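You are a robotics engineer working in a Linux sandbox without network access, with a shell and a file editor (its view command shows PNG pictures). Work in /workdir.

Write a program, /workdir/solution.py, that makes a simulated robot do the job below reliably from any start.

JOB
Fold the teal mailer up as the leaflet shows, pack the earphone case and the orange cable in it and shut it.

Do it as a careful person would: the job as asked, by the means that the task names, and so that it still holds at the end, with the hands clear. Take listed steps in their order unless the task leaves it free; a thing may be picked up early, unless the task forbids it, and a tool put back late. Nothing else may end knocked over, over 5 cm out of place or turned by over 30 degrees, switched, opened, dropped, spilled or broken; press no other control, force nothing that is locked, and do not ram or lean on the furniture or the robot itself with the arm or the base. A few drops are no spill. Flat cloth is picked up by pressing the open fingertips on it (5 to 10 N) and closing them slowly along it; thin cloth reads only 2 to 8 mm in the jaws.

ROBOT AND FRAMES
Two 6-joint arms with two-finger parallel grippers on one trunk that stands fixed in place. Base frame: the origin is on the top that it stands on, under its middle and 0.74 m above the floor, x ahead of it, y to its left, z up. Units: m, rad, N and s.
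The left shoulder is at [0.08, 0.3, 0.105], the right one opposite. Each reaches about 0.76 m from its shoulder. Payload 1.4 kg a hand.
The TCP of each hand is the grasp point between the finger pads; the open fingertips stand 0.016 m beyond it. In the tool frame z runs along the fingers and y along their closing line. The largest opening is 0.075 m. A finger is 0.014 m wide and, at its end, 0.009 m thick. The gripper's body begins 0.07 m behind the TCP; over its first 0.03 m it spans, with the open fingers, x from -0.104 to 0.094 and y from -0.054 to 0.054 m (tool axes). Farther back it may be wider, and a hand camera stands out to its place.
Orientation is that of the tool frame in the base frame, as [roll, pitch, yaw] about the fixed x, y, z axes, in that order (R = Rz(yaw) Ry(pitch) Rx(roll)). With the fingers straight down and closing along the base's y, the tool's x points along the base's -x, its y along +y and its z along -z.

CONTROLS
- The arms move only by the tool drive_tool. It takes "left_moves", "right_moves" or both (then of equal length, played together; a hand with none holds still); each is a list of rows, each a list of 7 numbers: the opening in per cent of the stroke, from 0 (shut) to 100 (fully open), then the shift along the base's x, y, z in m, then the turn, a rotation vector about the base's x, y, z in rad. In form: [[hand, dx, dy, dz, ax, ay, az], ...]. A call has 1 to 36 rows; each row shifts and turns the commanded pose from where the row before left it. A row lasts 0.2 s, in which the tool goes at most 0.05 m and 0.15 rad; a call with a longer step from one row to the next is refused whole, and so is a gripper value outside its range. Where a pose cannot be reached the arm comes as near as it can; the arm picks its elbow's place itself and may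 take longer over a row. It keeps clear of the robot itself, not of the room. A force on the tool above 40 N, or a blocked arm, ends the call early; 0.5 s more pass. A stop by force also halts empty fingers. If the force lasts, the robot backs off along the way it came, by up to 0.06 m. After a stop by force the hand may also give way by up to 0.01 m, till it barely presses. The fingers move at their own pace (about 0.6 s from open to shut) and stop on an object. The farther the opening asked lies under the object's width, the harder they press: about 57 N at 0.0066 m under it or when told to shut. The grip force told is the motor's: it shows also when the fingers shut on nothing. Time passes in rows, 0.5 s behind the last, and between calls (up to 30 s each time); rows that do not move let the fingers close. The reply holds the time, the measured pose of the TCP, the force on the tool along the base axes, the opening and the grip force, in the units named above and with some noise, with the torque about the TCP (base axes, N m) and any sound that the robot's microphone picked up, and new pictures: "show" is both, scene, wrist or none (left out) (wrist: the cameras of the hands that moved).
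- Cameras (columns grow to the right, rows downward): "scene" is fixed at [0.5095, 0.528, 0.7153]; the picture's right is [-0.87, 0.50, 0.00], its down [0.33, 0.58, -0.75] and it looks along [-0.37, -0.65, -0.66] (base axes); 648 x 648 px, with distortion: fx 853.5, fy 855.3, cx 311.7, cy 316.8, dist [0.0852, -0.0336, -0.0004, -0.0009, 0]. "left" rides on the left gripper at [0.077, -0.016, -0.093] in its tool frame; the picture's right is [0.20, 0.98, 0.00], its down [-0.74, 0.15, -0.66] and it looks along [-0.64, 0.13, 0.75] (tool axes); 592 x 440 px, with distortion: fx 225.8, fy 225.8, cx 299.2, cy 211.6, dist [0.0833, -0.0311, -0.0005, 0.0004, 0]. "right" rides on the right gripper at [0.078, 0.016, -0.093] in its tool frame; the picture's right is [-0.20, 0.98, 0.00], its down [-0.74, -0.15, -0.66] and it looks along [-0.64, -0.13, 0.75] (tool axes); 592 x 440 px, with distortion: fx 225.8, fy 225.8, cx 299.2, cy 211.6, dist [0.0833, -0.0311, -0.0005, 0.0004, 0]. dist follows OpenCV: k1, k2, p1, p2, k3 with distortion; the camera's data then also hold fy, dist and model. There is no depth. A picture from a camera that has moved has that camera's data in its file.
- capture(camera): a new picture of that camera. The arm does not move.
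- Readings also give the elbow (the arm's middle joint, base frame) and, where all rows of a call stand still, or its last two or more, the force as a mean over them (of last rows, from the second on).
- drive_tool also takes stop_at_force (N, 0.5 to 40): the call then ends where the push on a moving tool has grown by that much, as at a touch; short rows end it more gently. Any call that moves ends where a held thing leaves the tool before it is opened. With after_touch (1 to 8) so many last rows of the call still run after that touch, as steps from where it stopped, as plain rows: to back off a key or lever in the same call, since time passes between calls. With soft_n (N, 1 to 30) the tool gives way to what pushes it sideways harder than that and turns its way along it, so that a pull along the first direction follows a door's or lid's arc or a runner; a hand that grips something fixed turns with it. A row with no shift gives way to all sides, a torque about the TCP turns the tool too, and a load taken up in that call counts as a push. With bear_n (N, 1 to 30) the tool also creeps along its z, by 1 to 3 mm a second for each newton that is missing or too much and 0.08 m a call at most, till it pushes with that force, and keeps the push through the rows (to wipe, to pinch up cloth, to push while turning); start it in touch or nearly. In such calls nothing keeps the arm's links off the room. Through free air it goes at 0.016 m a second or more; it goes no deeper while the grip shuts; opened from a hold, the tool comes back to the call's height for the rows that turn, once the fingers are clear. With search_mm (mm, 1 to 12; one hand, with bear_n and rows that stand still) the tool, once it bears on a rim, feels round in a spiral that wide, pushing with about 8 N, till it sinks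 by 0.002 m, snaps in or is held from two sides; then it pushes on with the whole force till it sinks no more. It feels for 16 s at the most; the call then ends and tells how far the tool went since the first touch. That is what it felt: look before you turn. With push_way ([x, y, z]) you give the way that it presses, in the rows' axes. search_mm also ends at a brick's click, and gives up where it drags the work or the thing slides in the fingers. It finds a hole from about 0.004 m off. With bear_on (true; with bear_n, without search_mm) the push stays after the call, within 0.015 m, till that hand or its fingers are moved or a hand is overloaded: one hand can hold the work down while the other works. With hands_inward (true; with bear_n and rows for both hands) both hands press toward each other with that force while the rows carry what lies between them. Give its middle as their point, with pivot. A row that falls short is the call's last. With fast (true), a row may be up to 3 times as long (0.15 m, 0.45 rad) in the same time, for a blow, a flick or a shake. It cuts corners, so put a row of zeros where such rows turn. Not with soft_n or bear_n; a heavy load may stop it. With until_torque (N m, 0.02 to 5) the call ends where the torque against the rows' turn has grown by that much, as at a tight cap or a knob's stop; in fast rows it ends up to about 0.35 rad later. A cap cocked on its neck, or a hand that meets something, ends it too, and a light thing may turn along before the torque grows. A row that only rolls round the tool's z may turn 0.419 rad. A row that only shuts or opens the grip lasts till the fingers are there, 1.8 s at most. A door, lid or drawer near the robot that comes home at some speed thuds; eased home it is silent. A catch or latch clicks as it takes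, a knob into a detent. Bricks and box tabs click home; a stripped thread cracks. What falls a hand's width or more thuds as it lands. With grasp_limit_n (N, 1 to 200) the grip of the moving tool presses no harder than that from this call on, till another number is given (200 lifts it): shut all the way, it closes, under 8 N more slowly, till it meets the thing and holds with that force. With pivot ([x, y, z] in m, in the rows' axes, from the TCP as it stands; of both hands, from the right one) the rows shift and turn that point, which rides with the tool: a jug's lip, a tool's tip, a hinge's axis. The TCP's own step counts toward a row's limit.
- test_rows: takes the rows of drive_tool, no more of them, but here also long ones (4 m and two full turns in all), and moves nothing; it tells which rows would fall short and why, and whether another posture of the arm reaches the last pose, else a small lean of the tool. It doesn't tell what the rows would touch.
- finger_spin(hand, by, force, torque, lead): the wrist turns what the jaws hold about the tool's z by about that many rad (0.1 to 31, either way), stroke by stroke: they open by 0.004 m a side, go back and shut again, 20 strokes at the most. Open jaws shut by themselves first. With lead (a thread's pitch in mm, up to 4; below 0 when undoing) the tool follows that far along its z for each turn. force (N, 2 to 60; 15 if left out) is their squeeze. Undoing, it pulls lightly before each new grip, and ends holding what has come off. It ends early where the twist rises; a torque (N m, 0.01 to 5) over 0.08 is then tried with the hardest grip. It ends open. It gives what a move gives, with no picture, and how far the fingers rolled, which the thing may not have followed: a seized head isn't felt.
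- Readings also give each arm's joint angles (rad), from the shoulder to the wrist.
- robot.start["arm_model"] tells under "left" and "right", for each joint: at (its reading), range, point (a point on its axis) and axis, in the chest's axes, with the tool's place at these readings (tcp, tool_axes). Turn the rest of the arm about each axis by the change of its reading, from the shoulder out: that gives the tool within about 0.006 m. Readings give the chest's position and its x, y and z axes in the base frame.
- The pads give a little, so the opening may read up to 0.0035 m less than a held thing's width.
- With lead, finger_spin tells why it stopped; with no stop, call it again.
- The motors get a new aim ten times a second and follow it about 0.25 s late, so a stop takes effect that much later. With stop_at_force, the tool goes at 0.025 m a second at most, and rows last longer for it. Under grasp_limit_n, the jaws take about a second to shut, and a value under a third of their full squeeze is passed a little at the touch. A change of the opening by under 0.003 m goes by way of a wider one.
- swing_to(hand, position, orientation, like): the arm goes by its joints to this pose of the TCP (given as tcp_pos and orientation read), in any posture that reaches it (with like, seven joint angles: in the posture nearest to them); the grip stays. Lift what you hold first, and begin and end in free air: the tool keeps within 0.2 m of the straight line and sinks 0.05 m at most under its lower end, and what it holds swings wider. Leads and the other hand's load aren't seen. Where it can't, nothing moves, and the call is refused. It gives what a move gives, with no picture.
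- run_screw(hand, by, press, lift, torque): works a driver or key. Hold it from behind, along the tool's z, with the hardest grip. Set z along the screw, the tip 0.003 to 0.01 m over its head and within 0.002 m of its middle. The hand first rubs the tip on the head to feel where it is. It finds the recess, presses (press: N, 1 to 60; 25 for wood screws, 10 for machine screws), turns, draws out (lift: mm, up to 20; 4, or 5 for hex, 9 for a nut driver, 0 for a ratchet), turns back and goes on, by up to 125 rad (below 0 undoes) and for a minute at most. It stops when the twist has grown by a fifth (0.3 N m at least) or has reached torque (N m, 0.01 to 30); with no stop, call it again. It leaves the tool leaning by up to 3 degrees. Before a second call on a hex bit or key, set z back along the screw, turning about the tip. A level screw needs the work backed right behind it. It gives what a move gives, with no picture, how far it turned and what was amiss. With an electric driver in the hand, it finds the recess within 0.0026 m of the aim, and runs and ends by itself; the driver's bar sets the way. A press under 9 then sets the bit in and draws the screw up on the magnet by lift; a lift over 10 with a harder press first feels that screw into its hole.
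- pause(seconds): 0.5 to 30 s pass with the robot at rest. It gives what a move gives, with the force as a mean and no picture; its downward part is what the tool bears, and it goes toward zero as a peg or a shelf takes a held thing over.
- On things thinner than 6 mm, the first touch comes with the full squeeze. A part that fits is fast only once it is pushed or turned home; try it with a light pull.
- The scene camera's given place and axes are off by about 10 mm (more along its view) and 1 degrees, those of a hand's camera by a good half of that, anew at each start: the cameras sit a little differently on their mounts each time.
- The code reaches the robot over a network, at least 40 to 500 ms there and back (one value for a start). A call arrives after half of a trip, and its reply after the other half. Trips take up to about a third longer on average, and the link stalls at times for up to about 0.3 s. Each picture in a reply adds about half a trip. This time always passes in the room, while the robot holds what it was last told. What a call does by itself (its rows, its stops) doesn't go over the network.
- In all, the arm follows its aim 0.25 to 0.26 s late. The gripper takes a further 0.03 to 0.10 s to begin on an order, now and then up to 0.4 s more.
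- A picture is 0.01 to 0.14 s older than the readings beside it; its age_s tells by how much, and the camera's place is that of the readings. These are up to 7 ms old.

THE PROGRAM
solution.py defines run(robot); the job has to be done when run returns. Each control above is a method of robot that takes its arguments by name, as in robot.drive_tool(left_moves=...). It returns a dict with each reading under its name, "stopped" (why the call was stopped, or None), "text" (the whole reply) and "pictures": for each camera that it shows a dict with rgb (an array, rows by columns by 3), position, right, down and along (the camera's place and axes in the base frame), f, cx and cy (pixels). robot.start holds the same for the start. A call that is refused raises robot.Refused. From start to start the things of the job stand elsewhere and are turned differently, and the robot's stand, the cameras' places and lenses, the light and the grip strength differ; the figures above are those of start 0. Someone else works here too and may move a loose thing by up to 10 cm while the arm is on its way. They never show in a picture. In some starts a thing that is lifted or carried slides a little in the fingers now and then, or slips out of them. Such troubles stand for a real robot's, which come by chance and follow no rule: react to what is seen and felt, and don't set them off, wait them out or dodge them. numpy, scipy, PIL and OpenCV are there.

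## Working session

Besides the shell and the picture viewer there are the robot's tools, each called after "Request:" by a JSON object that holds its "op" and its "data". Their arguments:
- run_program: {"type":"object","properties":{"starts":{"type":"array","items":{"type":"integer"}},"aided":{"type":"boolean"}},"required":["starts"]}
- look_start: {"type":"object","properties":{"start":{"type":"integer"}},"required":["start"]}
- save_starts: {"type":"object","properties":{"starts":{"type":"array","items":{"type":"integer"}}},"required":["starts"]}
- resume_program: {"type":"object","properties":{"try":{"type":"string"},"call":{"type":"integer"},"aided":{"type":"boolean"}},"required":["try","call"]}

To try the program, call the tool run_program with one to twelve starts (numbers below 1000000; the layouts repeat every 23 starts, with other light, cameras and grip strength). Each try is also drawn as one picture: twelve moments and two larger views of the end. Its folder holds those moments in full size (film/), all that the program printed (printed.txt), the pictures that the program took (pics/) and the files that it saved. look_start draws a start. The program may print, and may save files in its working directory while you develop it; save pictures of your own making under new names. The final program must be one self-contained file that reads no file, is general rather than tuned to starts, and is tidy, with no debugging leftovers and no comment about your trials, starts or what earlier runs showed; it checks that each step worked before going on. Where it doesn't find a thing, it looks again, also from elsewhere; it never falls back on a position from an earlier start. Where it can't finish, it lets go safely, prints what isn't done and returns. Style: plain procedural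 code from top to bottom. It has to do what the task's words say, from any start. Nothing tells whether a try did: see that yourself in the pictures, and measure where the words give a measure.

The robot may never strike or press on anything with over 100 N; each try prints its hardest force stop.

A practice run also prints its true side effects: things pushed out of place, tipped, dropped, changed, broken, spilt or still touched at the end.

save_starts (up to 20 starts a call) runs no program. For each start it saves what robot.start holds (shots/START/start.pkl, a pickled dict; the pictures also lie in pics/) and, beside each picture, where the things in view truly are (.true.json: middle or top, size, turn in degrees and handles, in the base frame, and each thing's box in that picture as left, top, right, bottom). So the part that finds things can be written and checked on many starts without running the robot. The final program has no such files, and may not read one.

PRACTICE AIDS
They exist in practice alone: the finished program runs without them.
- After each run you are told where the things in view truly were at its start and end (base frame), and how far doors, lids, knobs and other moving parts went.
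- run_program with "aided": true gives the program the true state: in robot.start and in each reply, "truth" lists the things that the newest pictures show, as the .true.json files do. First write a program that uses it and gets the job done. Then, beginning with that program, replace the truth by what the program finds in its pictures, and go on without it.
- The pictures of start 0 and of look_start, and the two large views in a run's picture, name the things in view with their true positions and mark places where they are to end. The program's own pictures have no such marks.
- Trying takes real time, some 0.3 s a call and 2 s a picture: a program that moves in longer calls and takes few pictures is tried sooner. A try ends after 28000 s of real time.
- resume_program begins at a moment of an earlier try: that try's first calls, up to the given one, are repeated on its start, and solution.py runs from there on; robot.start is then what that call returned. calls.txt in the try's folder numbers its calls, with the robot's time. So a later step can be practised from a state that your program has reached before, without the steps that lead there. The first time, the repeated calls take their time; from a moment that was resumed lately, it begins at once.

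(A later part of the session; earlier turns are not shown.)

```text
truly, parts that move: teal mailer right front ear turns from 90 (shut) to 0 (open) degrees: -0 at the start, -32.4 to 163 on the way, 89.5 at the end; teal mailer left inner wall turns from 90 (shut) to 0 (open) degrees: 0 at the start, -0.1 to 110.8 on the way, 93.8 at the end; teal mailer left lid wing turns from 90 (shut) to 0 (open) degrees: 0 at the start, -4.8 to 172 on the way, 103.1 at the end; teal mailer left wall top turns from 90 (shut) to 0 (open) degrees: 0 at the start, 0 to 91.6 on the way, 85.5 at the end; teal mailer left back ear turns from 90 (shut) to 0 (open) degrees: 0 at the start, -70.4 to 172 on the way, 89.5 at the end; teal mailer right inner wall turns from 90 (shut) to 0 (open) degrees: 0 at the start, 0 to 110.2 on the way, 91.6 at the end; teal mailer right wall top turns from 90 (shut) to 0 (open) degrees: 0 at the start, 0 to 98.6 on the way, 87.8 at the end; teal mailer front wall turns from 90 (shut) to 0 (open) degrees: 0 at the start, -1.7 to 148 on the way, 83.8 at the end
The mailer is folded, packed and shut.

start 238: the program ran to its end; ended at 751 s after 489 calls; force stops 0; side effects: none; picture: runs/110_start238/film.png
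truly, at the start (base frame, m): teal mailer middle [0.185, -0.133, 0.002], turned 81.0 degrees; earphone case middle [0.196, 0.221, 0.01], turned 85.0 degrees; teal mailer inside top [0.181, -0.132, 0.003], turned 81.0 degrees; orange cable middle [0.142, -0.425, 0.009], turned -155.0 degrees; yellow cloth middle [0.181, -0.615, 0.006]; blue towel middle [-0.093, -0.617, 0.01]; teal mailer left inner wall middle [0.155, -0.325, 0.002], turned to 0.0 degrees (shut 90.0, open 0.0); teal mailer left wall top middle [0.16, -0.291, 0.002], turned to 0.0 degrees (shut 90.0, open 0.0); teal mailer right inner wall middle [0.216, 0.059, 0.002], turned to 0.0 degrees (shut 90.0, open 0.0); teal mailer right wall top middle [0.211, 0.025, 0.002], turned to 0.0 degrees (shut 90.0, open 0.0); teal mailer left outer wall middle [0.166, -0.256, 0.002], turned to -0.0 degrees (shut 90.0, open 0.0); teal mailer left back ear middle [0.082, -0.233, 0.002], turned to 0.0 degrees (shut 90.0, open 0.0); teal mailer right front ear middle [0.289, -0.033, 0.002], turned to -0.0 degrees (shut 90.0, open 0.0); teal mailer right outer wall middle [0.205, -0.01, 0.002], turned to -0.0 degrees (shut 90.0, open 0.0); teal mailer left front ear middle [0.253, -0.26, 0.002], turned to -0.0 degrees (shut 90.0, open 0.0); teal mailer left lid wing middle [-0.004, -0.209, 0.002], turned to 0.0 degrees (shut 90.0, open 0.0)
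truly, at the end (base frame, m): teal mailer middle [0.291, -0.001, 0.002], turned 92.0 degrees; teal mailer left wall top middle [0.293, -0.091, 0.065], turned to 86.1 degrees (shut 90.0, open 0.0); teal mailer right wall top middle [0.288, 0.09, 0.065], turned to 88.7 degrees (shut 90.0, open 0.0); teal mailer left outer wall middle [0.293, -0.094, 0.033], turned to 89.5 degrees (shut 90.0, open 0.0); teal mailer right outer wall middle [0.288, 0.093, 0.033], turned to 89.5 degrees (shut 90.0, open 0.0); teal mailer left inner wall middle [0.293, -0.087, 0.034], turned to 93.2 degrees (shut 90.0, open 0.0); teal mailer right inner wall middle [0.288, 0.086, 0.034], turned to 90.6 degrees (shut 90.0, open 0.0); teal mailer right front ear middle [0.323, 0.091, 0.034], turned to 89.6 degrees (shut 90.0, open 0.0); teal mailer left front ear middle [0.328, -0.09, 0.034], turned to 89.6 degrees (shut 90.0, open 0.0); teal mailer right lid wing middle [0.285, 0.076, 0.04], turned to 103.2 degrees (shut 90.0, open 0.0); teal mailer lid middle [0.288, -0.001, 0.062], turned to 93.6 degrees (shut 90.0, open 0.0); teal mailer back wall middle [0.234, -0.002, 0.033], turned to 88.8 degrees (shut 90.0, open 0.0); teal mailer tuck flap middle [0.343, 0.001, 0.032], turned to 85.5 degrees (shut 90.0, open 0.0); teal mailer front wall middle [0.351, 0.001, 0.033], turned to 83.8 degrees (shut 90.0, open 0.0); yellow cloth middle [0.181, -0.615, 0.006]
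truly, parts that move: teal mailer left inner wall turns from 90 (shut) to 0 (open) degrees: 0 at the start, -0.1 to 110.1 on the way, 93.2 at the end; teal mailer left wall top turns from 90 (shut) to 0 (open) degrees: 0 at the start, 0 to 93.8 on the way, 86.1 at the end; teal mailer right inner wall turns from 90 (shut) to 0 (open) degrees: 0 at the start, 0 to 110.6 on the way, 90.6 at the end; teal mailer right wall top turns from 90 (shut) to 0 (open) degrees: 0 at the start, 0 to 98.8 on the way, 88.7 at the end; teal mailer left outer wall turns from 90 (shut) to 0 (open) degrees: -0 at the start, -0 to 91 on the way, 89.5 at the end; teal mailer left back ear turns from 90 (shut) to 0 (open) degrees: 0 at the start, -71 to 170.4 on the way, 89.5 at the end; teal mailer right front ear turns from 90 (shut) to 0 (open) degrees: -0 at the start, -51.3 to 161.4 on the way, 89.6 at the end; teal mailer right outer wall turns from 90 (shut) to 0 (open) degrees: -0 at the start, -0.1 to 90.7 on the way, 89.5 at the end
The mailer is folded, packed and shut.

start 239: the program ran to its end; ended at 810 s after 492 calls; force stops 0; side effects: none; picture: runs/110_start239/film.png
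truly, at the start (base frame, m): teal mailer middle [0.25, -0.163, 0.002], turned 95.0 degrees; earphone case middle [0.128, 0.187, 0.01], turned 129.0 degrees; teal mailer inside top [0.246, -0.163, 0.003], turned 95.0 degrees; orange cable middle [0.155, -0.442, 0.009], turned 168.0 degrees; teal mailer left front ear middle [0.347, -0.27, 0.002], turned to -0.0 degrees (shut 90.0, open 0.0); teal mailer left wall top middle [0.264, -0.322, 0.002], turned to 0.0 degrees (shut 90.0, open 0.0); teal mailer left outer wall middle [0.261, -0.288, 0.002], turned to -0.0 degrees (shut 90.0, open 0.0); teal mailer left inner wall middle [0.268, -0.356, 0.002], turned to 0.0 degrees (shut 90.0, open 0.0); teal mailer front wall middle [0.337, -0.155, 0.002], turned to 0.0 degrees (shut 90.0, open 0.0); teal mailer left back ear middle [0.174, -0.286, 0.002], turned to 0.0 degrees (shut 90.0, open 0.0); teal mailer right front ear middle [0.325, -0.041, 0.002], turned to -0.0 degrees (shut 90.0, open 0.0); teal mailer back wall middle [0.162, -0.171, 0.002], turned to -0.0 degrees (shut 90.0, open 0.0); teal mailer right outer wall middle [0.238, -0.039, 0.002], turned to -0.0 degrees (shut 90.0, open 0.0); teal mailer right inner wall middle [0.232, 0.03, 0.002], turned to 0.0 degrees (shut 90.0, open 0.0); teal mailer left lid wing middle [0.085, -0.284, 0.002], turned to 0.0 degrees (shut 90.0, open 0.0); teal mailer right wall top middle [0.235, -0.004, 0.002], turned to 0.0 degrees (shut 90.0, open 0.0)
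truly, at the end (base frame, m): teal mailer right wall top middle [0.311, 0.103, 0.065], turned to 86.8 degrees (shut 90.0, open 0.0); teal mailer right outer wall middle [0.311, 0.106, 0.033], turned to 89.5 degrees (shut 90.0, open 0.0); teal mailer right inner wall middle [0.312, 0.099, 0.034], turned to 92.5 degrees (shut 90.0, open 0.0); teal mailer left wall top middle [0.322, -0.077, 0.065], turned to 86.4 degrees (shut 90.0, open 0.0); teal mailer right front ear middle [0.346, 0.105, 0.034], turned to 89.5 degrees (shut 90.0, open 0.0); teal mailer right lid wing middle [0.306, 0.089, 0.039], turned to 103.1 degrees (shut 90.0, open 0.0); teal mailer left outer wall middle [0.322, -0.081, 0.033], turned to 89.5 degrees (shut 90.0, open 0.0); teal mailer left inner wall middle [0.322, -0.074, 0.034], turned to 92.9 degrees (shut 90.0, open 0.0); teal mailer left lid wing middle [0.315, -0.064, 0.04], turned to 103.2 degrees (shut 90.0, open 0.0); teal mailer left front ear middle [0.357, -0.075, 0.034], turned to 89.5 degrees (shut 90.0, open 0.0); teal mailer lid middle [0.311, 0.012, 0.062], turned to 96.0 degrees (shut 90.0, open 0.0); teal mailer back wall middle [0.258, 0.009, 0.033], turned to 86.4 degrees (shut 90.0, open 0.0); teal mailer tuck flap middle [0.368, 0.016, 0.032], turned to 82.9 degrees (shut 90.0, open 0.0); teal mailer front wall middle [0.376, 0.016, 0.033], turned to 83.7 degrees (shut 90.0, open 0.0); yellow cloth middle [0.181, -0.615, 0.006]
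truly, parts that move: teal mailer left front ear turns from 90 (shut) to 0 (open) degrees: -0 at the start, -43.1 to 162 on the way, 89.5 at the end; teal mailer left wall top turns from 90 (shut) to 0 (open) degrees: 0 at the start, 0 to 94.7 on the way, 86.4 at the end; teal mailer left outer wall turns from 90 (shut) to 0 (open) degrees: -0 at the start, -0.1 to 91 on the way, 89.5 at the end; teal mailer left inner wall turns from 90 (shut) to 0 (open) degrees: 0 at the start, 0 to 110.1 on the way, 92.9 at the end; teal mailer front wall turns from 90 (shut) to 0 (open) degrees: 0 at the start, -1.5 to 150.6 on the way, 83.7 at the end; teal mailer left back ear turns from 90 (shut) to 0 (open) degrees: 0 at the start, -61.4 to 169.4 on the way, 89.5 at the end; teal mailer right front ear turns from 90 (shut) to 0 (open) degrees: -0 at the start, -43.4 to 160.2 on the way, 89.5 at the end; teal mailer back wall turns from 90 (shut) to 0 (open) degrees: -0 at the start, -0.8 to 157.6 on the way, 86.4 at the end
The mailer is folded, packed and shut.

start 240: the program ran to its end; ended at 859 s after 552 calls; force stops 0; side effects: none; picture: runs/110_start240/film.png
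truly, at the start (base frame, m): teal mailer middle [0.232, -0.033, 0.002], turned 95.0 degrees; earphone case middle [0.114, 0.174, 0.01], turned 78.0 degrees; orange cable middle [0.206, -0.419, 0.009], turned -145.0 degrees; yellow cloth middle [0.181, -0.615, 0.006]; teal mailer right front ear middle [0.308, 0.089, 0.002], turned to -0.0 degrees (shut 90.0, open 0.0); teal mailer right inner wall middle [0.215, 0.16, 0.002], turned to 0.0 degrees (shut 90.0, open 0.0); teal mailer right outer wall middle [0.221, 0.091, 0.002], turned to -0.0 degrees (shut 90.0, open 0.0); teal mailer left inner wall middle [0.248, -0.227, 0.002], turned to 0.0 degrees (shut 90.0, open 0.0); blue towel middle [-0.093, -0.617, 0.01]; teal mailer left wall top middle [0.245, -0.193, 0.002], turned to 0.0 degrees (shut 90.0, open 0.0); teal mailer front wall middle [0.319, -0.026, 0.002], turned to 0.0 degrees (shut 90.0, open 0.0); teal mailer right back ear middle [0.135, 0.074, 0.002], turned to 0.0 degrees (shut 90.0, open 0.0); teal mailer left outer wall middle [0.242, -0.158, 0.002], turned to -0.0 degrees (shut 90.0, open 0.0); teal mailer left back ear middle [0.155, -0.155, 0.002], turned to 0.0 degrees (shut 90.0, open 0.0); teal mailer left lid wing middle [0.066, -0.153, 0.002], turned to 0.0 degrees (shut 90.0, open 0.0); teal mailer left front ear middle [0.328, -0.141, 0.002], turned to -0.0 degrees (shut 90.0, open 0.0)
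truly, at the end (base frame, m): teal mailer right wall top middle [0.272, 0.102, 0.065], turned to 86.5 degrees (shut 90.0, open 0.0); teal mailer right outer wall middle [0.272, 0.105, 0.033], turned to 89.6 degrees (shut 90.0, open 0.0); teal mailer right front ear middle [0.307, 0.106, 0.034], turned to 89.7 degrees (shut 90.0, open 0.0); teal mailer right inner wall middle [0.273, 0.098, 0.034], turned to 92.9 degrees (shut 90.0, open 0.0); teal mailer left wall top middle [0.294, -0.077, 0.065], turned to 84.4 degrees (shut 90.0, open 0.0); teal mailer right lid wing middle [0.273, 0.088, 0.04], turned to 103.1 degrees (shut 90.0, open 0.0); teal mailer left outer wall middle [0.294, -0.081, 0.033], turned to 89.6 degrees (shut 90.0, open 0.0); teal mailer left inner wall middle [0.293, -0.073, 0.034], turned to 94.9 degrees (shut 90.0, open 0.0); teal mailer lid middle [0.283, 0.012, 0.062], turned to 91.2 degrees (shut 90.0, open 0.0); teal mailer tuck flap middle [0.337, 0.019, 0.032], turned to 88.3 degrees (shut 90.0, open 0.0); teal mailer front wall middle [0.342, 0.019, 0.033], turned to 83.7 degrees (shut 90.0, open 0.0); teal mailer back wall middle [0.227, 0.006, 0.033], turned to 91.2 degrees (shut 90.0, open 0.0); yellow cloth middle [0.181, -0.615, 0.006]
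truly, parts that move: teal mailer right front ear turns from 90 (shut) to 0 (open) degrees: -0 at the start, -42.4 to 159.9 on the way, 89.7 at the end; teal mailer right inner wall turns from 90 (shut) to 0 (open) degrees: 0 at the start, 0 to 110.9 on the way, 92.9 at the end; teal mailer right outer wall turns from 90 (shut) to 0 (open) degrees: -0 at the start, -0.1 to 90.8 on the way, 89.6 at the end; teal mailer left inner wall turns from 90 (shut) to 0 (open) degrees: 0 at the start, 0 to 109.8 on the way, 94.9 at the end; teal mailer left wall top turns from 90 (shut) to 0 (open) degrees: 0 at the start, 0 to 90.7 on the way, 84.4 at the end; teal mailer front wall turns from 90 (shut) to 0 (open) degrees: 0 at the start, -1.2 to 150.4 on the way, 83.7 at the end; teal mailer right back ear turns from 90 (shut) to 0 (open) degrees: 0 at the start, -69.3 to 172 on the way, 89.5 at the end; teal mailer left outer wall turns from 90 (shut) to 0 (open) degrees: -0 at the start, -0 to 90.8 on the way, 89.6 at the end
Trouble in shutting the lid: the tuck flap is not held in
The mailer is folded, packed and shut.

start 241: the program ran to its end; ended at 840 s after 484 calls; force stops 0; side effects: none; picture: runs/110_start241/film.png
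truly, at the start (base frame, m): teal mailer middle [0.231, -0.186, 0.002], turned 55.0 degrees; earphone case middle [0.147, 0.177, 0.01], turned 77.0 degrees; teal mailer inside top [0.228, -0.184, 0.003], turned 55.0 degrees; orange cable middle [0.149, -0.448, 0.009], turned -159.0 degrees; teal mailer front wall middle [0.303, -0.236, 0.002], turned to 0.0 degrees (shut 90.0, open 0.0); teal mailer right front ear middle [0.368, -0.141, 0.002], turned to -0.0 degrees (shut 90.0, open 0.0); teal mailer left front ear middle [0.237, -0.33, 0.002], turned to -0.0 degrees (shut 90.0, open 0.0); teal mailer right outer wall middle [0.302, -0.083, 0.002], turned to -0.0 degrees (shut 90.0, open 0.0); teal mailer left outer wall middle [0.16, -0.289, 0.002], turned to -0.0 degrees (shut 90.0, open 0.0); teal mailer right wall top middle [0.322, -0.055, 0.002], turned to 0.0 degrees (shut 90.0, open 0.0); teal mailer left wall top middle [0.14, -0.318, 0.002], turned to 0.0 degrees (shut 90.0, open 0.0); teal mailer right inner wall middle [0.342, -0.026, 0.002], turned to 0.0 degrees (shut 90.0, open 0.0); teal mailer left inner wall middle [0.121, -0.346, 0.002], turned to 0.0 degrees (shut 90.0, open 0.0); teal mailer back wall middle [0.159, -0.136, 0.002], turned to -0.0 degrees (shut 90.0, open 0.0); teal mailer right back ear middle [0.225, -0.042, 0.002], turned to 0.0 degrees (shut 90.0, open 0.0); teal mailer left back ear middle [0.094, -0.231, 0.002], turned to 0.0 degrees (shut 90.0, open 0.0)
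truly, at the end (base frame, m): teal mailer right wall top middle [0.32, 0.095, 0.065], turned to 87.4 degrees (shut 90.0, open 0.0); teal mailer right outer wall middle [0.32, 0.098, 0.033], turned to 89.5 degrees (shut 90.0, open 0.0); teal mailer right inner wall middle [0.32, 0.091, 0.034], turned to 91.9 degrees (shut 90.0, open 0.0); teal mailer right lid wing middle [0.315, 0.081, 0.04], turned to 103.1 degrees (shut 90.0, open 0.0); teal mailer left wall top middle [0.318, -0.086, 0.065], turned to 83.3 degrees (shut 90.0, open 0.0); teal mailer right front ear middle [0.355, 0.094, 0.034], turned to 89.6 degrees (shut 90.0, open 0.0); teal mailer left outer wall middle [0.318, -0.089, 0.033], turned to 89.6 degrees (shut 90.0, open 0.0); teal mailer left inner wall middle [0.318, -0.082, 0.034], turned to 96.0 degrees (shut 90.0, open 0.0); teal mailer left front ear middle [0.353, -0.086, 0.034], turned to 89.5 degrees (shut 90.0, open 0.0); teal mailer lid middle [0.315, 0.005, 0.062], turned to 94.3 degrees (shut 90.0, open 0.0); teal mailer back wall middle [0.261, 0.005, 0.033], turned to 88.1 degrees (shut 90.0, open 0.0); teal mailer tuck flap middle [0.371, 0.004, 0.032], turned to 84.8 degrees (shut 90.0, open 0.0); teal mailer front wall middle [0.379, 0.004, 0.033], turned to 83.6 degrees (shut 90.0, open 0.0); yellow cloth middle [0.181, -0.615, 0.006]
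truly, parts that move: teal mailer front wall turns from 90 (shut) to 0 (open) degrees: 0 at the start, -1.8 to 152.4 on the way, 83.6 at the end; teal mailer right front ear turns from 90 (shut) to 0 (open) degrees: -0 at the start, -49.9 to 159.2 on the way, 89.6 at the end; teal mailer left front ear turns from 90 (shut) to 0 (open) degrees: -0 at the start, -43.6 to 160.9 on the way, 89.5 at the end; teal mailer right outer wall turns from 90 (shut) to 0 (open) degrees: -0 at the start, -0.1 to 90.8 on the way, 89.5 at the end; teal mailer left outer wall turns from 90 (shut) to 0 (open) degrees: -0 at the start, -0 to 91.1 on the way, 89.6 at the end; teal mailer right wall top turns from 90 (shut) to 0 (open) degrees: 0 at the start, 0 to 98.3 on the way, 87.4 at the end; teal mailer left wall top turns from 90 (shut) to 0 (open) degrees: 0 at the start, 0 to 91.3 on the way, 83.3 at the end; teal mailer right inner wall turns from 90 (shut) to 0 (open) degrees: 0 at the start, 0 to 110.6 on the way, 91.9 at the end
The mailer is folded, packed and shut.

start 242: the program ran to its end; ended at 741 s after 486 calls; force stops 0; side effects: none; picture: runs/110_start242/film.png
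truly, at the start (base frame, m): teal mailer middle [0.22, -0.061, 0.002], turned 79.0 degrees; earphone case middle [0.196, 0.227, 0.01], turned 74.0 degrees; teal mailer inside top [0.216, -0.061, 0.003], turned 79.0 degrees; orange cable middle [0.254, -0.411, 0.009], turned -178.0 degrees; yellow cloth middle [0.181, -0.615, 0.006]; teal mailer right inner wall middle [0.256, 0.129, 0.002], turned to 0.0 degrees (shut 90.0, open 0.0); teal mailer right wall top middle [0.25, 0.096, 0.002], turned to 0.0 degrees (shut 90.0, open 0.0); teal mailer right front ear middle [0.327, 0.035, 0.002], turned to -0.0 degrees (shut 90.0, open 0.0); teal mailer left inner wall middle [0.184, -0.252, 0.002], turned to 0.0 degrees (shut 90.0, open 0.0); teal mailer right outer wall middle [0.243, 0.061, 0.002], turned to -0.0 degrees (shut 90.0, open 0.0); blue towel middle [-0.093, -0.617, 0.01]; teal mailer left wall top middle [0.19, -0.218, 0.002], turned to 0.0 degrees (shut 90.0, open 0.0); teal mailer right back ear middle [0.156, 0.068, 0.002], turned to 0.0 degrees (shut 90.0, open 0.0); teal mailer left outer wall middle [0.197, -0.184, 0.002], turned to -0.0 degrees (shut 90.0, open 0.0); teal mailer left front ear middle [0.284, -0.191, 0.002], turned to -0.0 degrees (shut 90.0, open 0.0); teal mailer left back ear middle [0.113, -0.158, 0.002], turned to 0.0 degrees (shut 90.0, open 0.0)
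truly, at the end (base frame, m): teal mailer right wall top middle [0.313, 0.092, 0.065], turned to 86.2 degrees (shut 90.0, open 0.0); teal mailer right outer wall middle [0.314, 0.095, 0.033], turned to 89.5 degrees (shut 90.0, open 0.0); teal mailer left wall top middle [0.311, -0.089, 0.065], turned to 84.9 degrees (shut 90.0, open 0.0); teal mailer right inner wall middle [0.313, 0.088, 0.034], turned to 93.1 degrees (shut 90.0, open 0.0); teal mailer right front ear middle [0.348, 0.091, 0.034], turned to 89.5 degrees (shut 90.0, open 0.0); teal mailer left outer wall middle [0.311, -0.092, 0.033], turned to 89.5 degrees (shut 90.0, open 0.0); teal mailer left inner wall middle [0.311, -0.085, 0.034], turned to 94.4 degrees (shut 90.0, open 0.0); teal mailer left front ear middle [0.346, -0.089, 0.034], turned to 89.5 degrees (shut 90.0, open 0.0); teal mailer lid middle [0.307, 0.002, 0.062], turned to 96.2 degrees (shut 90.0, open 0.0); teal mailer back wall middle [0.254, 0.002, 0.033], turned to 86.2 degrees (shut 90.0, open 0.0); teal mailer tuck flap middle [0.364, 0.001, 0.032], turned to 82.7 degrees (shut 90.0, open 0.0); teal mailer front wall middle [0.372, 0.001, 0.033], turned to 83.6 degrees (shut 90.0, open 0.0); yellow cloth middle [0.181, -0.615, 0.006]
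truly, parts that move: teal mailer right inner wall turns from 90 (shut) to 0 (open) degrees: 0 at the start, 0 to 111.1 on the way, 93.1 at the end; teal mailer right wall top turns from 90 (shut) to 0 (open) degrees: 0 at the start, 0 to 98.6 on the way, 86.2 at the end; teal mailer right front ear turns from 90 (shut) to 0 (open) degrees: -0 at the start, -66.2 to 157.8 on the way, 89.5 at the end; teal mailer left inner wall turns from 90 (shut) to 0 (open) degrees: 0 at the start, 0 to 110.7 on the way, 94.4 at the end; teal mailer right outer wall turns from 90 (shut) to 0 (open) degrees: -0 at the start, -0.1 to 90.7 on the way, 89.5 at the end; teal mailer left wall top turns from 90 (shut) to 0 (open) degrees: 0 at the start, 0 to 91.1 on the way, 84.9 at the end; teal mailer right back ear turns from 90 (shut) to 0 (open) degrees: 0 at the start, -69.2 to 171.6 on the way, 89.5 at the end; teal mailer left outer wall turns from 90 (shut) to 0 (open) degrees: -0 at the start, -0.1 to 91.2 on the way, 89.5 at the end
The mailer is folded, packed and shut.

start 243: the program ran to its end; ended at 725 s after 488 calls; force stops 0; side effects: none; picture: runs/110_start243/film.png
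truly, at the start (base frame, m): teal mailer middle [0.227, -0.117, 0.002], turned 98.0 degrees; earphone case middle [0.14, 0.186, 0.01], turned 88.0 degrees; teal mailer inside top [0.223, -0.118, 0.003], turned 98.0 degrees; orange cable middle [0.196, -0.425, 0.009], turned -176.0 degrees; yellow cloth middle [0.181, -0.615, 0.006]; blue towel middle [-0.093, -0.617, 0.01]; teal mailer right inner wall middle [0.201, 0.075, 0.002], turned to 0.0 degrees (shut 90.0, open 0.0); teal mailer right front ear middle [0.297, 0.008, 0.002], turned to -0.0 degrees (shut 90.0, open 0.0); teal mailer left inner wall middle [0.254, -0.31, 0.002], turned to 0.0 degrees (shut 90.0, open 0.0); teal mailer right outer wall middle [0.21, 0.006, 0.002], turned to -0.0 degrees (shut 90.0, open 0.0); teal mailer left wall top middle [0.249, -0.276, 0.002], turned to 0.0 degrees (shut 90.0, open 0.0); teal mailer left back ear middle [0.157, -0.243, 0.002], turned to 0.0 degrees (shut 90.0, open 0.0); teal mailer left outer wall middle [0.245, -0.241, 0.002], turned to -0.0 degrees (shut 90.0, open 0.0); teal mailer left lid wing middle [0.069, -0.246, 0.002], turned to 0.0 degrees (shut 90.0, open 0.0); teal mailer front wall middle [0.314, -0.105, 0.002], turned to 0.0 degrees (shut 90.0, open 0.0); teal mailer right back ear middle [0.126, -0.016, 0.002], turned to 0.0 degrees (shut 90.0, open 0.0)
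truly, at the end (base frame, m): teal mailer right wall top middle [0.296, 0.105, 0.065], turned to 88.0 degrees (shut 90.0, open 0.0); teal mailer right outer wall middle [0.296, 0.108, 0.033], turned to 89.5 degrees (shut 90.0, open 0.0); teal mailer right inner wall middle [0.296, 0.101, 0.034], turned to 91.3 degrees (shut 90.0, open 0.0); teal mailer right lid wing middle [0.29, 0.092, 0.039], turned to 103.1 degrees (shut 90.0, open 0.0); teal mailer right front ear middle [0.331, 0.104, 0.034], turned to 89.5 degrees (shut 90.0, open 0.0); teal mailer left wall top middle [0.291, -0.075, 0.065], turned to 80.8 degrees (shut 90.0, open 0.0); teal mailer left outer wall middle [0.291, -0.079, 0.033], turned to 89.6 degrees (shut 90.0, open 0.0); teal mailer left inner wall middle [0.291, -0.071, 0.035], turned to 98.4 degrees (shut 90.0, open 0.0); teal mailer left front ear middle [0.326, -0.076, 0.034], turned to 89.5 degrees (shut 90.0, open 0.0); teal mailer lid middle [0.288, 0.015, 0.062], turned to 95.9 degrees (shut 90.0, open 0.0); teal mailer back wall middle [0.235, 0.017, 0.033], turned to 86.5 degrees (shut 90.0, open 0.0); teal mailer tuck flap middle [0.345, 0.014, 0.032], turned to 83.0 degrees (shut 90.0, open 0.0); teal mailer front wall middle [0.354, 0.013, 0.033], turned to 83.8 degrees (shut 90.0, open 0.0); yellow cloth middle [0.181, -0.615, 0.006]
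truly, parts that move: teal mailer right inner wall turns from 90 (shut) to 0 (open) degrees: 0 at the start, 0 to 110.9 on the way, 91.3 at the end; teal mailer right front ear turns from 90 (shut) to 0 (open) degrees: -0 at the start, -42.1 to 159.2 on the way, 89.5 at the end; teal mailer left inner wall turns from 90 (shut) to 0 (open) degrees: 0 at the start, 0 to 111.5 on the way, 98.4 at the end; teal mailer right outer wall turns from 90 (shut) to 0 (open) degrees: -0 at the start, -0.1 to 90.8 on the way, 89.5 at the end; teal mailer left wall top turns from 90 (shut) to 0 (open) degrees: 0 at the start, 0 to 91.8 on the way, 80.8 at the end; teal mailer left back ear turns from 90 (shut) to 0 (open) degrees: 0 at the start, -71.4 to 172 on the way, 89.5 at the end; teal mailer left outer wall turns from 90 (shut) to 0 (open) degrees: -0 at the start, -0 to 91.2 on the way, 89.6 at the end; teal mailer left lid wing turns from 90 (shut) to 0 (open) degrees: 0 at the start, -3.9 to 172 on the way, 103.2 at the end
The mailer is folded, packed and shut.

start 244: the program ran to its end; ended at 765 s after 482 calls; force stops 0; side effects: none; picture: runs/110_start244/film.png
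truly, at the start (base frame, m): teal mailer middle [0.239, -0.132, 0.002], turned 124.0 degrees; earphone case middle [0.205, 0.201, 0.01], turned 113.0 degrees; teal mailer inside top [0.236, -0.134, 0.003], turned 124.0 degrees; orange cable middle [0.211, -0.439, 0.009], turned -172.0 degrees; yellow cloth middle [0.181, -0.615, 0.006]; blue towel middle [-0.093, -0.617, 0.01]; teal mailer right front ear middle [0.246, 0.012, 0.002], turned to -0.0 degrees (shut 90.0, open 0.0); teal mailer left lid wing middle [0.154, -0.317, 0.002], turned to 0.0 degrees (shut 90.0, open 0.0); teal mailer left back ear middle [0.232, -0.276, 0.002], turned to 0.0 degrees (shut 90.0, open 0.0); teal mailer right inner wall middle [0.13, 0.029, 0.002], turned to 0.0 degrees (shut 90.0, open 0.0); teal mailer left inner wall middle [0.348, -0.292, 0.002], turned to -0.0 degrees (shut 90.0, open 0.0); teal mailer right wall top middle [0.149, 0.0, 0.002], turned to 0.0 degrees (shut 90.0, open 0.0); teal mailer front wall middle [0.311, -0.082, 0.002], turned to 0.0 degrees (shut 90.0, open 0.0); teal mailer tuck flap middle [0.027, -0.277, 0.002], turned to -0.0 degrees (shut 90.0, open 0.0); teal mailer right outer wall middle [0.169, -0.028, 0.002], turned to -0.0 degrees (shut 90.0, open 0.0); teal mailer left wall top middle [0.329, -0.264, 0.002], turned to -0.0 degrees (shut 90.0, open 0.0)
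truly, at the end (base frame, m): teal mailer middle [0.314, -0.002, 0.002], turned 91.0 degrees; teal mailer right wall top middle [0.313, 0.088, 0.065], turned to 86.3 degrees (shut 90.0, open 0.0); teal mailer left wall top middle [0.316, -0.093, 0.065], turned to 85.4 degrees (shut 90.0, open 0.0); teal mailer right outer wall middle [0.313, 0.091, 0.033], turned to 89.5 degrees (shut 90.0, open 0.0); teal mailer right inner wall middle [0.313, 0.084, 0.034], turned to 93.0 degrees (shut 90.0, open 0.0); teal mailer left outer wall middle [0.316, -0.096, 0.033], turned to 89.5 degrees (shut 90.0, open 0.0); teal mailer right lid wing middle [0.309, 0.074, 0.04], turned to 103.2 degrees (shut 90.0, open 0.0); teal mailer right front ear middle [0.348, 0.088, 0.034], turned to 89.6 degrees (shut 90.0, open 0.0); teal mailer left inner wall middle [0.316, -0.089, 0.034], turned to 93.9 degrees (shut 90.0, open 0.0); teal mailer left front ear middle [0.351, -0.092, 0.034], turned to 89.6 degrees (shut 90.0, open 0.0); teal mailer lid middle [0.311, -0.003, 0.062], turned to 94.1 degrees (shut 90.0, open 0.0); teal mailer back wall middle [0.257, -0.004, 0.033], turned to 88.3 degrees (shut 90.0, open 0.0); teal mailer tuck flap middle [0.367, -0.001, 0.032], turned to 85.1 degrees (shut 90.0, open 0.0); teal mailer front wall middle [0.374, -0.001, 0.033], turned to 83.7 degrees (shut 90.0, open 0.0); yellow cloth middle [0.181, -0.615, 0.006]
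truly, parts that move: teal mailer right front ear turns from 90 (shut) to 0 (open) degrees: -0 at the start, -34.4 to 160.3 on the way, 89.6 at the end; teal mailer left lid wing turns from 90 (shut) to 0 (open) degrees: 0 at the start, -3.5 to 172 on the way, 103.2 at the end; teal mailer left back ear turns from 90 (shut) to 0 (open) degrees: 0 at the start, -71.5 to 171.6 on the way, 89.5 at the end; teal mailer right inner wall turns from 90 (shut) to 0 (open) degrees: 0 at the start, 0 to 111 on the way, 93 at the end; teal mailer left inner wall turns from 90 (shut) to 0 (open) degrees: -0 at the start, -0 to 110.9 on the way, 93.9 at the end; teal mailer right wall top turns from 90 (shut) to 0 (open) degrees: 0 at the start, 0 to 98.9 on the way, 86.3 at the end; teal mailer front wall turns from 90 (shut) to 0 (open) degrees: 0 at the start, -1.3 to 148.5 on the way, 83.7 at the end; teal mailer tuck flap turns from 90 (shut) to 0 (open) degrees: -0 at the start, -0 to 115.2 on the way, 85.1 at the end
The mailer is folded, packed and shut.

start 245: the program ran to its end; ended at 712 s after 490 calls; force stops 0; side effects: none; picture: runs/110_start245/film.png
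truly, at the start (base frame, m): teal mailer middle [0.247, 0.07, 0.002], turned 121.0 degrees; earphone case middle [0.208, 0.341, 0.01], turned 81.0 degrees; teal mailer inside top [0.244, 0.068, 0.003], turned 121.0 degrees; orange cable middle [0.255, -0.263, 0.009], turned 170.0 degrees; teal mailer right front ear middle [0.263, 0.213, 0.002], turned to -0.0 degrees (shut 90.0, open 0.0); teal mailer front wall middle [0.323, 0.115, 0.002], turned to 0.0 degrees (shut 90.0, open 0.0); teal mailer left inner wall middle [0.346, -0.097, 0.002], turned to 0.0 degrees (shut 90.0, open 0.0); teal mailer left wall top middle [0.329, -0.068, 0.002], turned to 0.0 degrees (shut 90.0, open 0.0); teal mailer right outer wall middle [0.184, 0.177, 0.002], turned to -0.0 degrees (shut 90.0, open 0.0); teal mailer right wall top middle [0.166, 0.207, 0.002], turned to 0.0 degrees (shut 90.0, open 0.0); teal mailer right inner wall middle [0.149, 0.237, 0.002], turned to 0.0 degrees (shut 90.0, open 0.0); teal mailer left outer wall middle [0.311, -0.038, 0.002], turned to -0.0 degrees (shut 90.0, open 0.0); yellow cloth middle [0.181, -0.465, 0.006]; teal mailer left front ear middle [0.381, 0.015, 0.002], turned to -0.0 degrees (shut 90.0, open 0.0); teal mailer left back ear middle [0.232, -0.073, 0.002], turned to 0.0 degrees (shut 90.0, open 0.0); teal mailer left lid wing middle [0.151, -0.11, 0.002], turned to 0.0 degrees (shut 90.0, open 0.0)
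truly, at the end (base frame, m): teal mailer right wall top middle [0.3, 0.097, 0.065], turned to 86.9 degrees (shut 90.0, open 0.0); teal mailer right outer wall middle [0.3, 0.1, 0.033], turned to 89.5 degrees (shut 90.0, open 0.0); teal mailer left wall top middle [0.31, -0.083, 0.065], turned to 85.6 degrees (shut 90.0, open 0.0); teal mailer right inner wall middle [0.301, 0.093, 0.034], turned to 92.4 degrees (shut 90.0, open 0.0); teal mailer right front ear middle [0.335, 0.099, 0.034], turned to 89.6 degrees (shut 90.0, open 0.0); teal mailer right lid wing middle [0.295, 0.083, 0.039], turned to 103.1 degrees (shut 90.0, open 0.0); teal mailer left outer wall middle [0.31, -0.087, 0.033], turned to 89.5 degrees (shut 90.0, open 0.0); yellow cloth middle [0.181, -0.465, 0.006]; teal mailer left inner wall middle [0.31, -0.079, 0.034], turned to 93.7 degrees (shut 90.0, open 0.0); teal mailer left front ear middle [0.345, -0.081, 0.034], turned to 89.5 degrees (shut 90.0, open 0.0); teal mailer lid middle [0.299, 0.007, 0.062], turned to 96.4 degrees (shut 90.0, open 0.0); teal mailer back wall middle [0.247, 0.004, 0.033], turned to 86.0 degrees (shut 90.0, open 0.0); teal mailer tuck flap middle [0.356, 0.01, 0.032], turned to 82.5 degrees (shut 90.0, open 0.0); teal mailer front wall middle [0.365, 0.01, 0.033], turned to 83.7 degrees (shut 90.0, open 0.0); blue towel middle [-0.093, -0.467, 0.01]
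truly, parts that move: teal mailer right front ear turns from 90 (shut) to 0 (open) degrees: -0 at the start, -42 to 159.5 on the way, 89.6 at the end; teal mailer front wall turns from 90 (shut) to 0 (open) degrees: 0 at the start, -1.7 to 150.3 on the way, 83.7 at the end; teal mailer left inner wall turns from 90 (shut) to 0 (open) degrees: 0 at the start, 0 to 110.5 on the way, 93.7 at the end; teal mailer left wall top turns from 90 (shut) to 0 (open) degrees: 0 at the start, 0 to 91.5 on the way, 85.6 at the end; teal mailer right outer wall turns from 90 (shut) to 0 (open) degrees: -0 at the start, -0.1 to 90.7 on the way, 89.5 at the end; teal mailer right wall top turns from 90 (shut) to 0 (open) degrees: 0 at the start, 0 to 98.7 on the way, 86.9 at the end; teal mailer right inner wall turns from 90 (shut) to 0 (open) degrees: 0 at the start, 0 to 109.3 on the way, 92.4 at the end; teal mailer left outer wall turns from 90 (shut) to 0 (open) degrees: -0 at the start, -0 to 91.2 on the way, 89.5 at the end
Trouble in packing the earphone case: the earphone case is not in the hand
The mailer is folded, packed and shut.

start 246: the program ran to its end; ended at 790 s after 511 calls; force stops 0; side effects: none; picture: runs/110_start246/film.png
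truly, at the start (base frame, m): teal mailer middle [0.182, -0.076, 0.002], turned 77.0 degrees; earphone case middle [0.148, 0.215, 0.01], turned 98.0 degrees; teal mailer inside top [0.179, -0.075, 0.003], turned 77.0 degrees; orange cable middle [0.228, -0.438, 0.009], turned 178.0 degrees; yellow cloth middle [0.181, -0.615, 0.006]; teal mailer right inner wall middle [0.226, 0.113, 0.002], turned to 0.0 degrees (shut 90.0, open 0.0); teal mailer right wall top middle [0.218, 0.08, 0.002], turned to 0.0 degrees (shut 90.0, open 0.0); teal mailer left inner wall middle [0.139, -0.265, 0.002], turned to 0.0 degrees (shut 90.0, open 0.0); teal mailer right front ear middle [0.292, 0.017, 0.002], turned to -0.0 degrees (shut 90.0, open 0.0); teal mailer right outer wall middle [0.21, 0.046, 0.002], turned to -0.0 degrees (shut 90.0, open 0.0); teal mailer left wall top middle [0.147, -0.232, 0.002], turned to 0.0 degrees (shut 90.0, open 0.0); teal mailer left front ear middle [0.241, -0.207, 0.002], turned to -0.0 degrees (shut 90.0, open 0.0); teal mailer left outer wall middle [0.155, -0.198, 0.002], turned to -0.0 degrees (shut 90.0, open 0.0); teal mailer right back ear middle [0.123, 0.056, 0.002], turned to 0.0 degrees (shut 90.0, open 0.0); teal mailer left back ear middle [0.072, -0.169, 0.002], turned to 0.0 degrees (shut 90.0, open 0.0); teal mailer front wall middle [0.268, -0.095, 0.002], turned to 0.0 degrees (shut 90.0, open 0.0)
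truly, at the end (base frame, m): teal mailer middle [0.307, 0.009, 0.002], turned 92.0 degrees; teal mailer right wall top middle [0.303, 0.099, 0.065], turned to 82.0 degrees (shut 90.0, open 0.0); teal mailer right outer wall middle [0.303, 0.103, 0.033], turned to 89.6 degrees (shut 90.0, open 0.0); teal mailer right inner wall middle [0.304, 0.095, 0.035], turned to 97.3 degrees (shut 90.0, open 0.0); teal mailer left wall top middle [0.31, -0.081, 0.065], turned to 85.2 degrees (shut 90.0, open 0.0); teal mailer right front ear middle [0.339, 0.1, 0.034], turned to 89.6 degrees (shut 90.0, open 0.0); teal mailer left outer wall middle [0.31, -0.084, 0.033], turned to 89.6 degrees (shut 90.0, open 0.0); teal mailer left inner wall middle [0.31, -0.077, 0.034], turned to 94.1 degrees (shut 90.0, open 0.0); teal mailer left front ear middle [0.345, -0.08, 0.034], turned to 89.8 degrees (shut 90.0, open 0.0); teal mailer lid middle [0.303, 0.009, 0.062], turned to 94.6 degrees (shut 90.0, open 0.0); teal mailer back wall middle [0.249, 0.007, 0.033], turned to 87.8 degrees (shut 90.0, open 0.0); teal mailer tuck flap middle [0.359, 0.011, 0.032], turned to 84.5 degrees (shut 90.0, open 0.0); teal mailer front wall middle [0.367, 0.011, 0.033], turned to 83.4 degrees (shut 90.0, open 0.0); yellow cloth middle [0.181, -0.615, 0.006]
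truly, parts that move: teal mailer right inner wall turns from 90 (shut) to 0 (open) degrees: 0 at the start, 0 to 109 on the way, 97.3 at the end; teal mailer right wall top turns from 90 (shut) to 0 (open) degrees: 0 at the start, 0 to 97.1 on the way, 82 at the end; teal mailer left inner wall turns from 90 (shut) to 0 (open) degrees: 0 at the start, 0 to 111.3 on the way, 94.1 at the end; teal mailer right front ear turns from 90 (shut) to 0 (open) degrees: -0 at the start, -62.2 to 159.6 on the way, 89.6 at the end; teal mailer right outer wall turns from 90 (shut) to 0 (open) degrees: -0 at the start, -0.1 to 90.7 on the way, 89.6 at the end; teal mailer left wall top turns from 90 (shut) to 0 (open) degrees: 0 at the start, 0 to 89.4 on the way, 85.2 at the end; teal mailer left front ear turns from 90 (shut) to 0 (open) degrees: -0 at the start, -56.1 to 161 on the way, 89.8 at the end; teal mailer left outer wall turns from 90 (shut) to 0 (open) degrees: -0 at the start, -0 to 91.2 on the way, 89.6 at the end
Trouble in packing the earphone case: the earphone case is not in the hand
The mailer is folded, packed and shut.
```

```bash
cd /workdir && ls runs/110_start270 runs/110_start270/film && ls runs/110_start270/pics | tail -40 | tr '\n' ' ' && tail -5 runs/110_start270/calls.txt | cut -c1-200 && cat /tmp/m.py
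```

```text
runs/110_start270:
calls.txt
film
film.png
pics
printed.txt
solution.py

runs/110_start270/film:
00_0s.png
01_92s.png
02_232s.png
03_381s.png
04_487s.png
05_612s.png
06_737s.png
07_796s.png
08_857s.png
09_908s.png
10_995s.png
11_1071s.png
492_right.json 492_right.png 493_scene.json 493_scene.png 496_left.json 496_left.png 497_right.json 497_right.png 498_scene.json 498_scene.png 519_left.json 519_left.png 520_right.json 520_right.png 521_scene.json 521_scene.png 538_left.json 538_left.png 539_right.json 539_right.png 540_scene.json 540_scene.png 555_left.json 555_left.png 556_right.json 556_right.png 557_scene.json 557_scene.png 570_left.json 570_left.png 571_right.json 571_right.png 572_scene.json 572_scene.png 580_left.json 580_left.png 581_right.json 581_right.png 582_scene.json 582_scene.png 548 1066.2 s pause
549 1066.7 s capture
550 1067.5 s capture
551 1068.2 s capture
552 1071.2 s drive_tool
import sys,glob,cv2,numpy as np
run=sys.argv[1]; names=sys.argv[2].split(',')
ims=[]
for n in names:
    f=glob.glob(f'/workdir/runs/{run}/pics/{int(n):03d}_*.png')[0]
    im=cv2.imread(f)
    if 'scene' in f:
        im=im[100:560,20:640]
    im=cv2.resize(im,(592,440))
    cv2.putText(im,f.split('/')[-1],(5,20),0,0.6,(0,255,255),2)
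    ims.append(im)
while len(ims)%3: ims.append(np.zeros_like(ims[0]))
cv2.imwrite('/tmp/m.png',np.vstack([np.hstack(ims[i:i+3]) for i in range(0,len(ims),3)]))
```

View /workdir/runs/110_start270/film.png

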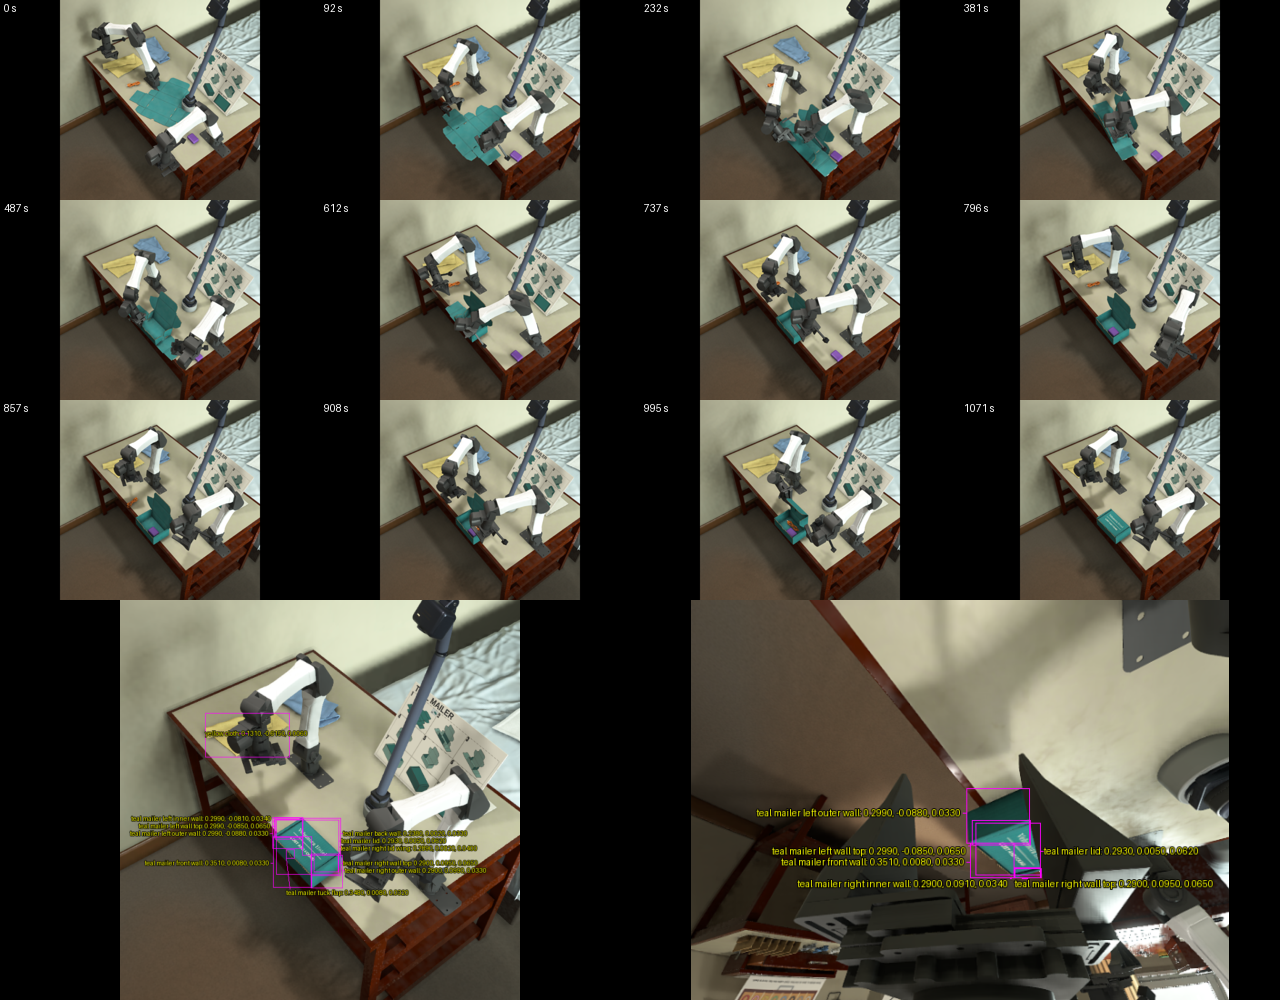

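```bash
cd /workdir && cat > /tmp/fin.py <<'EOF'
import glob,cv2,numpy as np
starts=[270]+list(range(236,247))
def grid(ims,n): return np.vstack([np.hstack(ims[i:i+n]) for i in range(0,len(ims),n)])
a,b=[],[]
for s in starts:
    d=f'runs/110_start{s}'
    sc=sorted(glob.glob(d+'/pics/*_scene.png'))
    im=cv2.imread(sc[-3]); im=cv2.resize(im[150:600,100:550],(400,400)); cv2.putText(im,f'{s} '+sc[-3].split('/')[-1],(5,20),0,0.6,(0,255,255),2); a.append(im)
    im=cv2.imread(sorted(glob.glob(d+'/film/*.png'))[-1]); im=cv2.resize(im,(400,400)); cv2.putText(im,f'{s} end',(5,20),0,0.6,(0,0,255),2); b.append(im)
cv2.imwrite('/tmp/before.png',grid(a,4)); cv2.imwrite('/tmp/end.png',grid(b,4))
EOF
python3 /tmp/fin.py; for s in 270 236 240 245 246; do echo == $s; cat runs/110_start$s/printed.txt; grep -viE "^[0-9]+ [0-9.]+ s (pause|capture|drive_tool|test_rows)$" runs/110_start$s/calls.txt | cut -c1-200 | head; done
```

```text
== 270
Trouble in packing the orange cable: the orange cable is not in the hand
The mailer is folded, packed and shut.
== 236
Trouble in rolling the right wall: the side wall's tabs have not clicked
The mailer is folded, packed and shut.
== 240
Trouble in shutting the lid: the tuck flap is not held in
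The mailer is folded, packed and shut.
== 245
Trouble in packing the earphone case: the earphone case is not in the hand
The mailer is folded, packed and shut.
== 246
Trouble in packing the earphone case: the earphone case is not in the hand
The mailer is folded, packed and shut.
```

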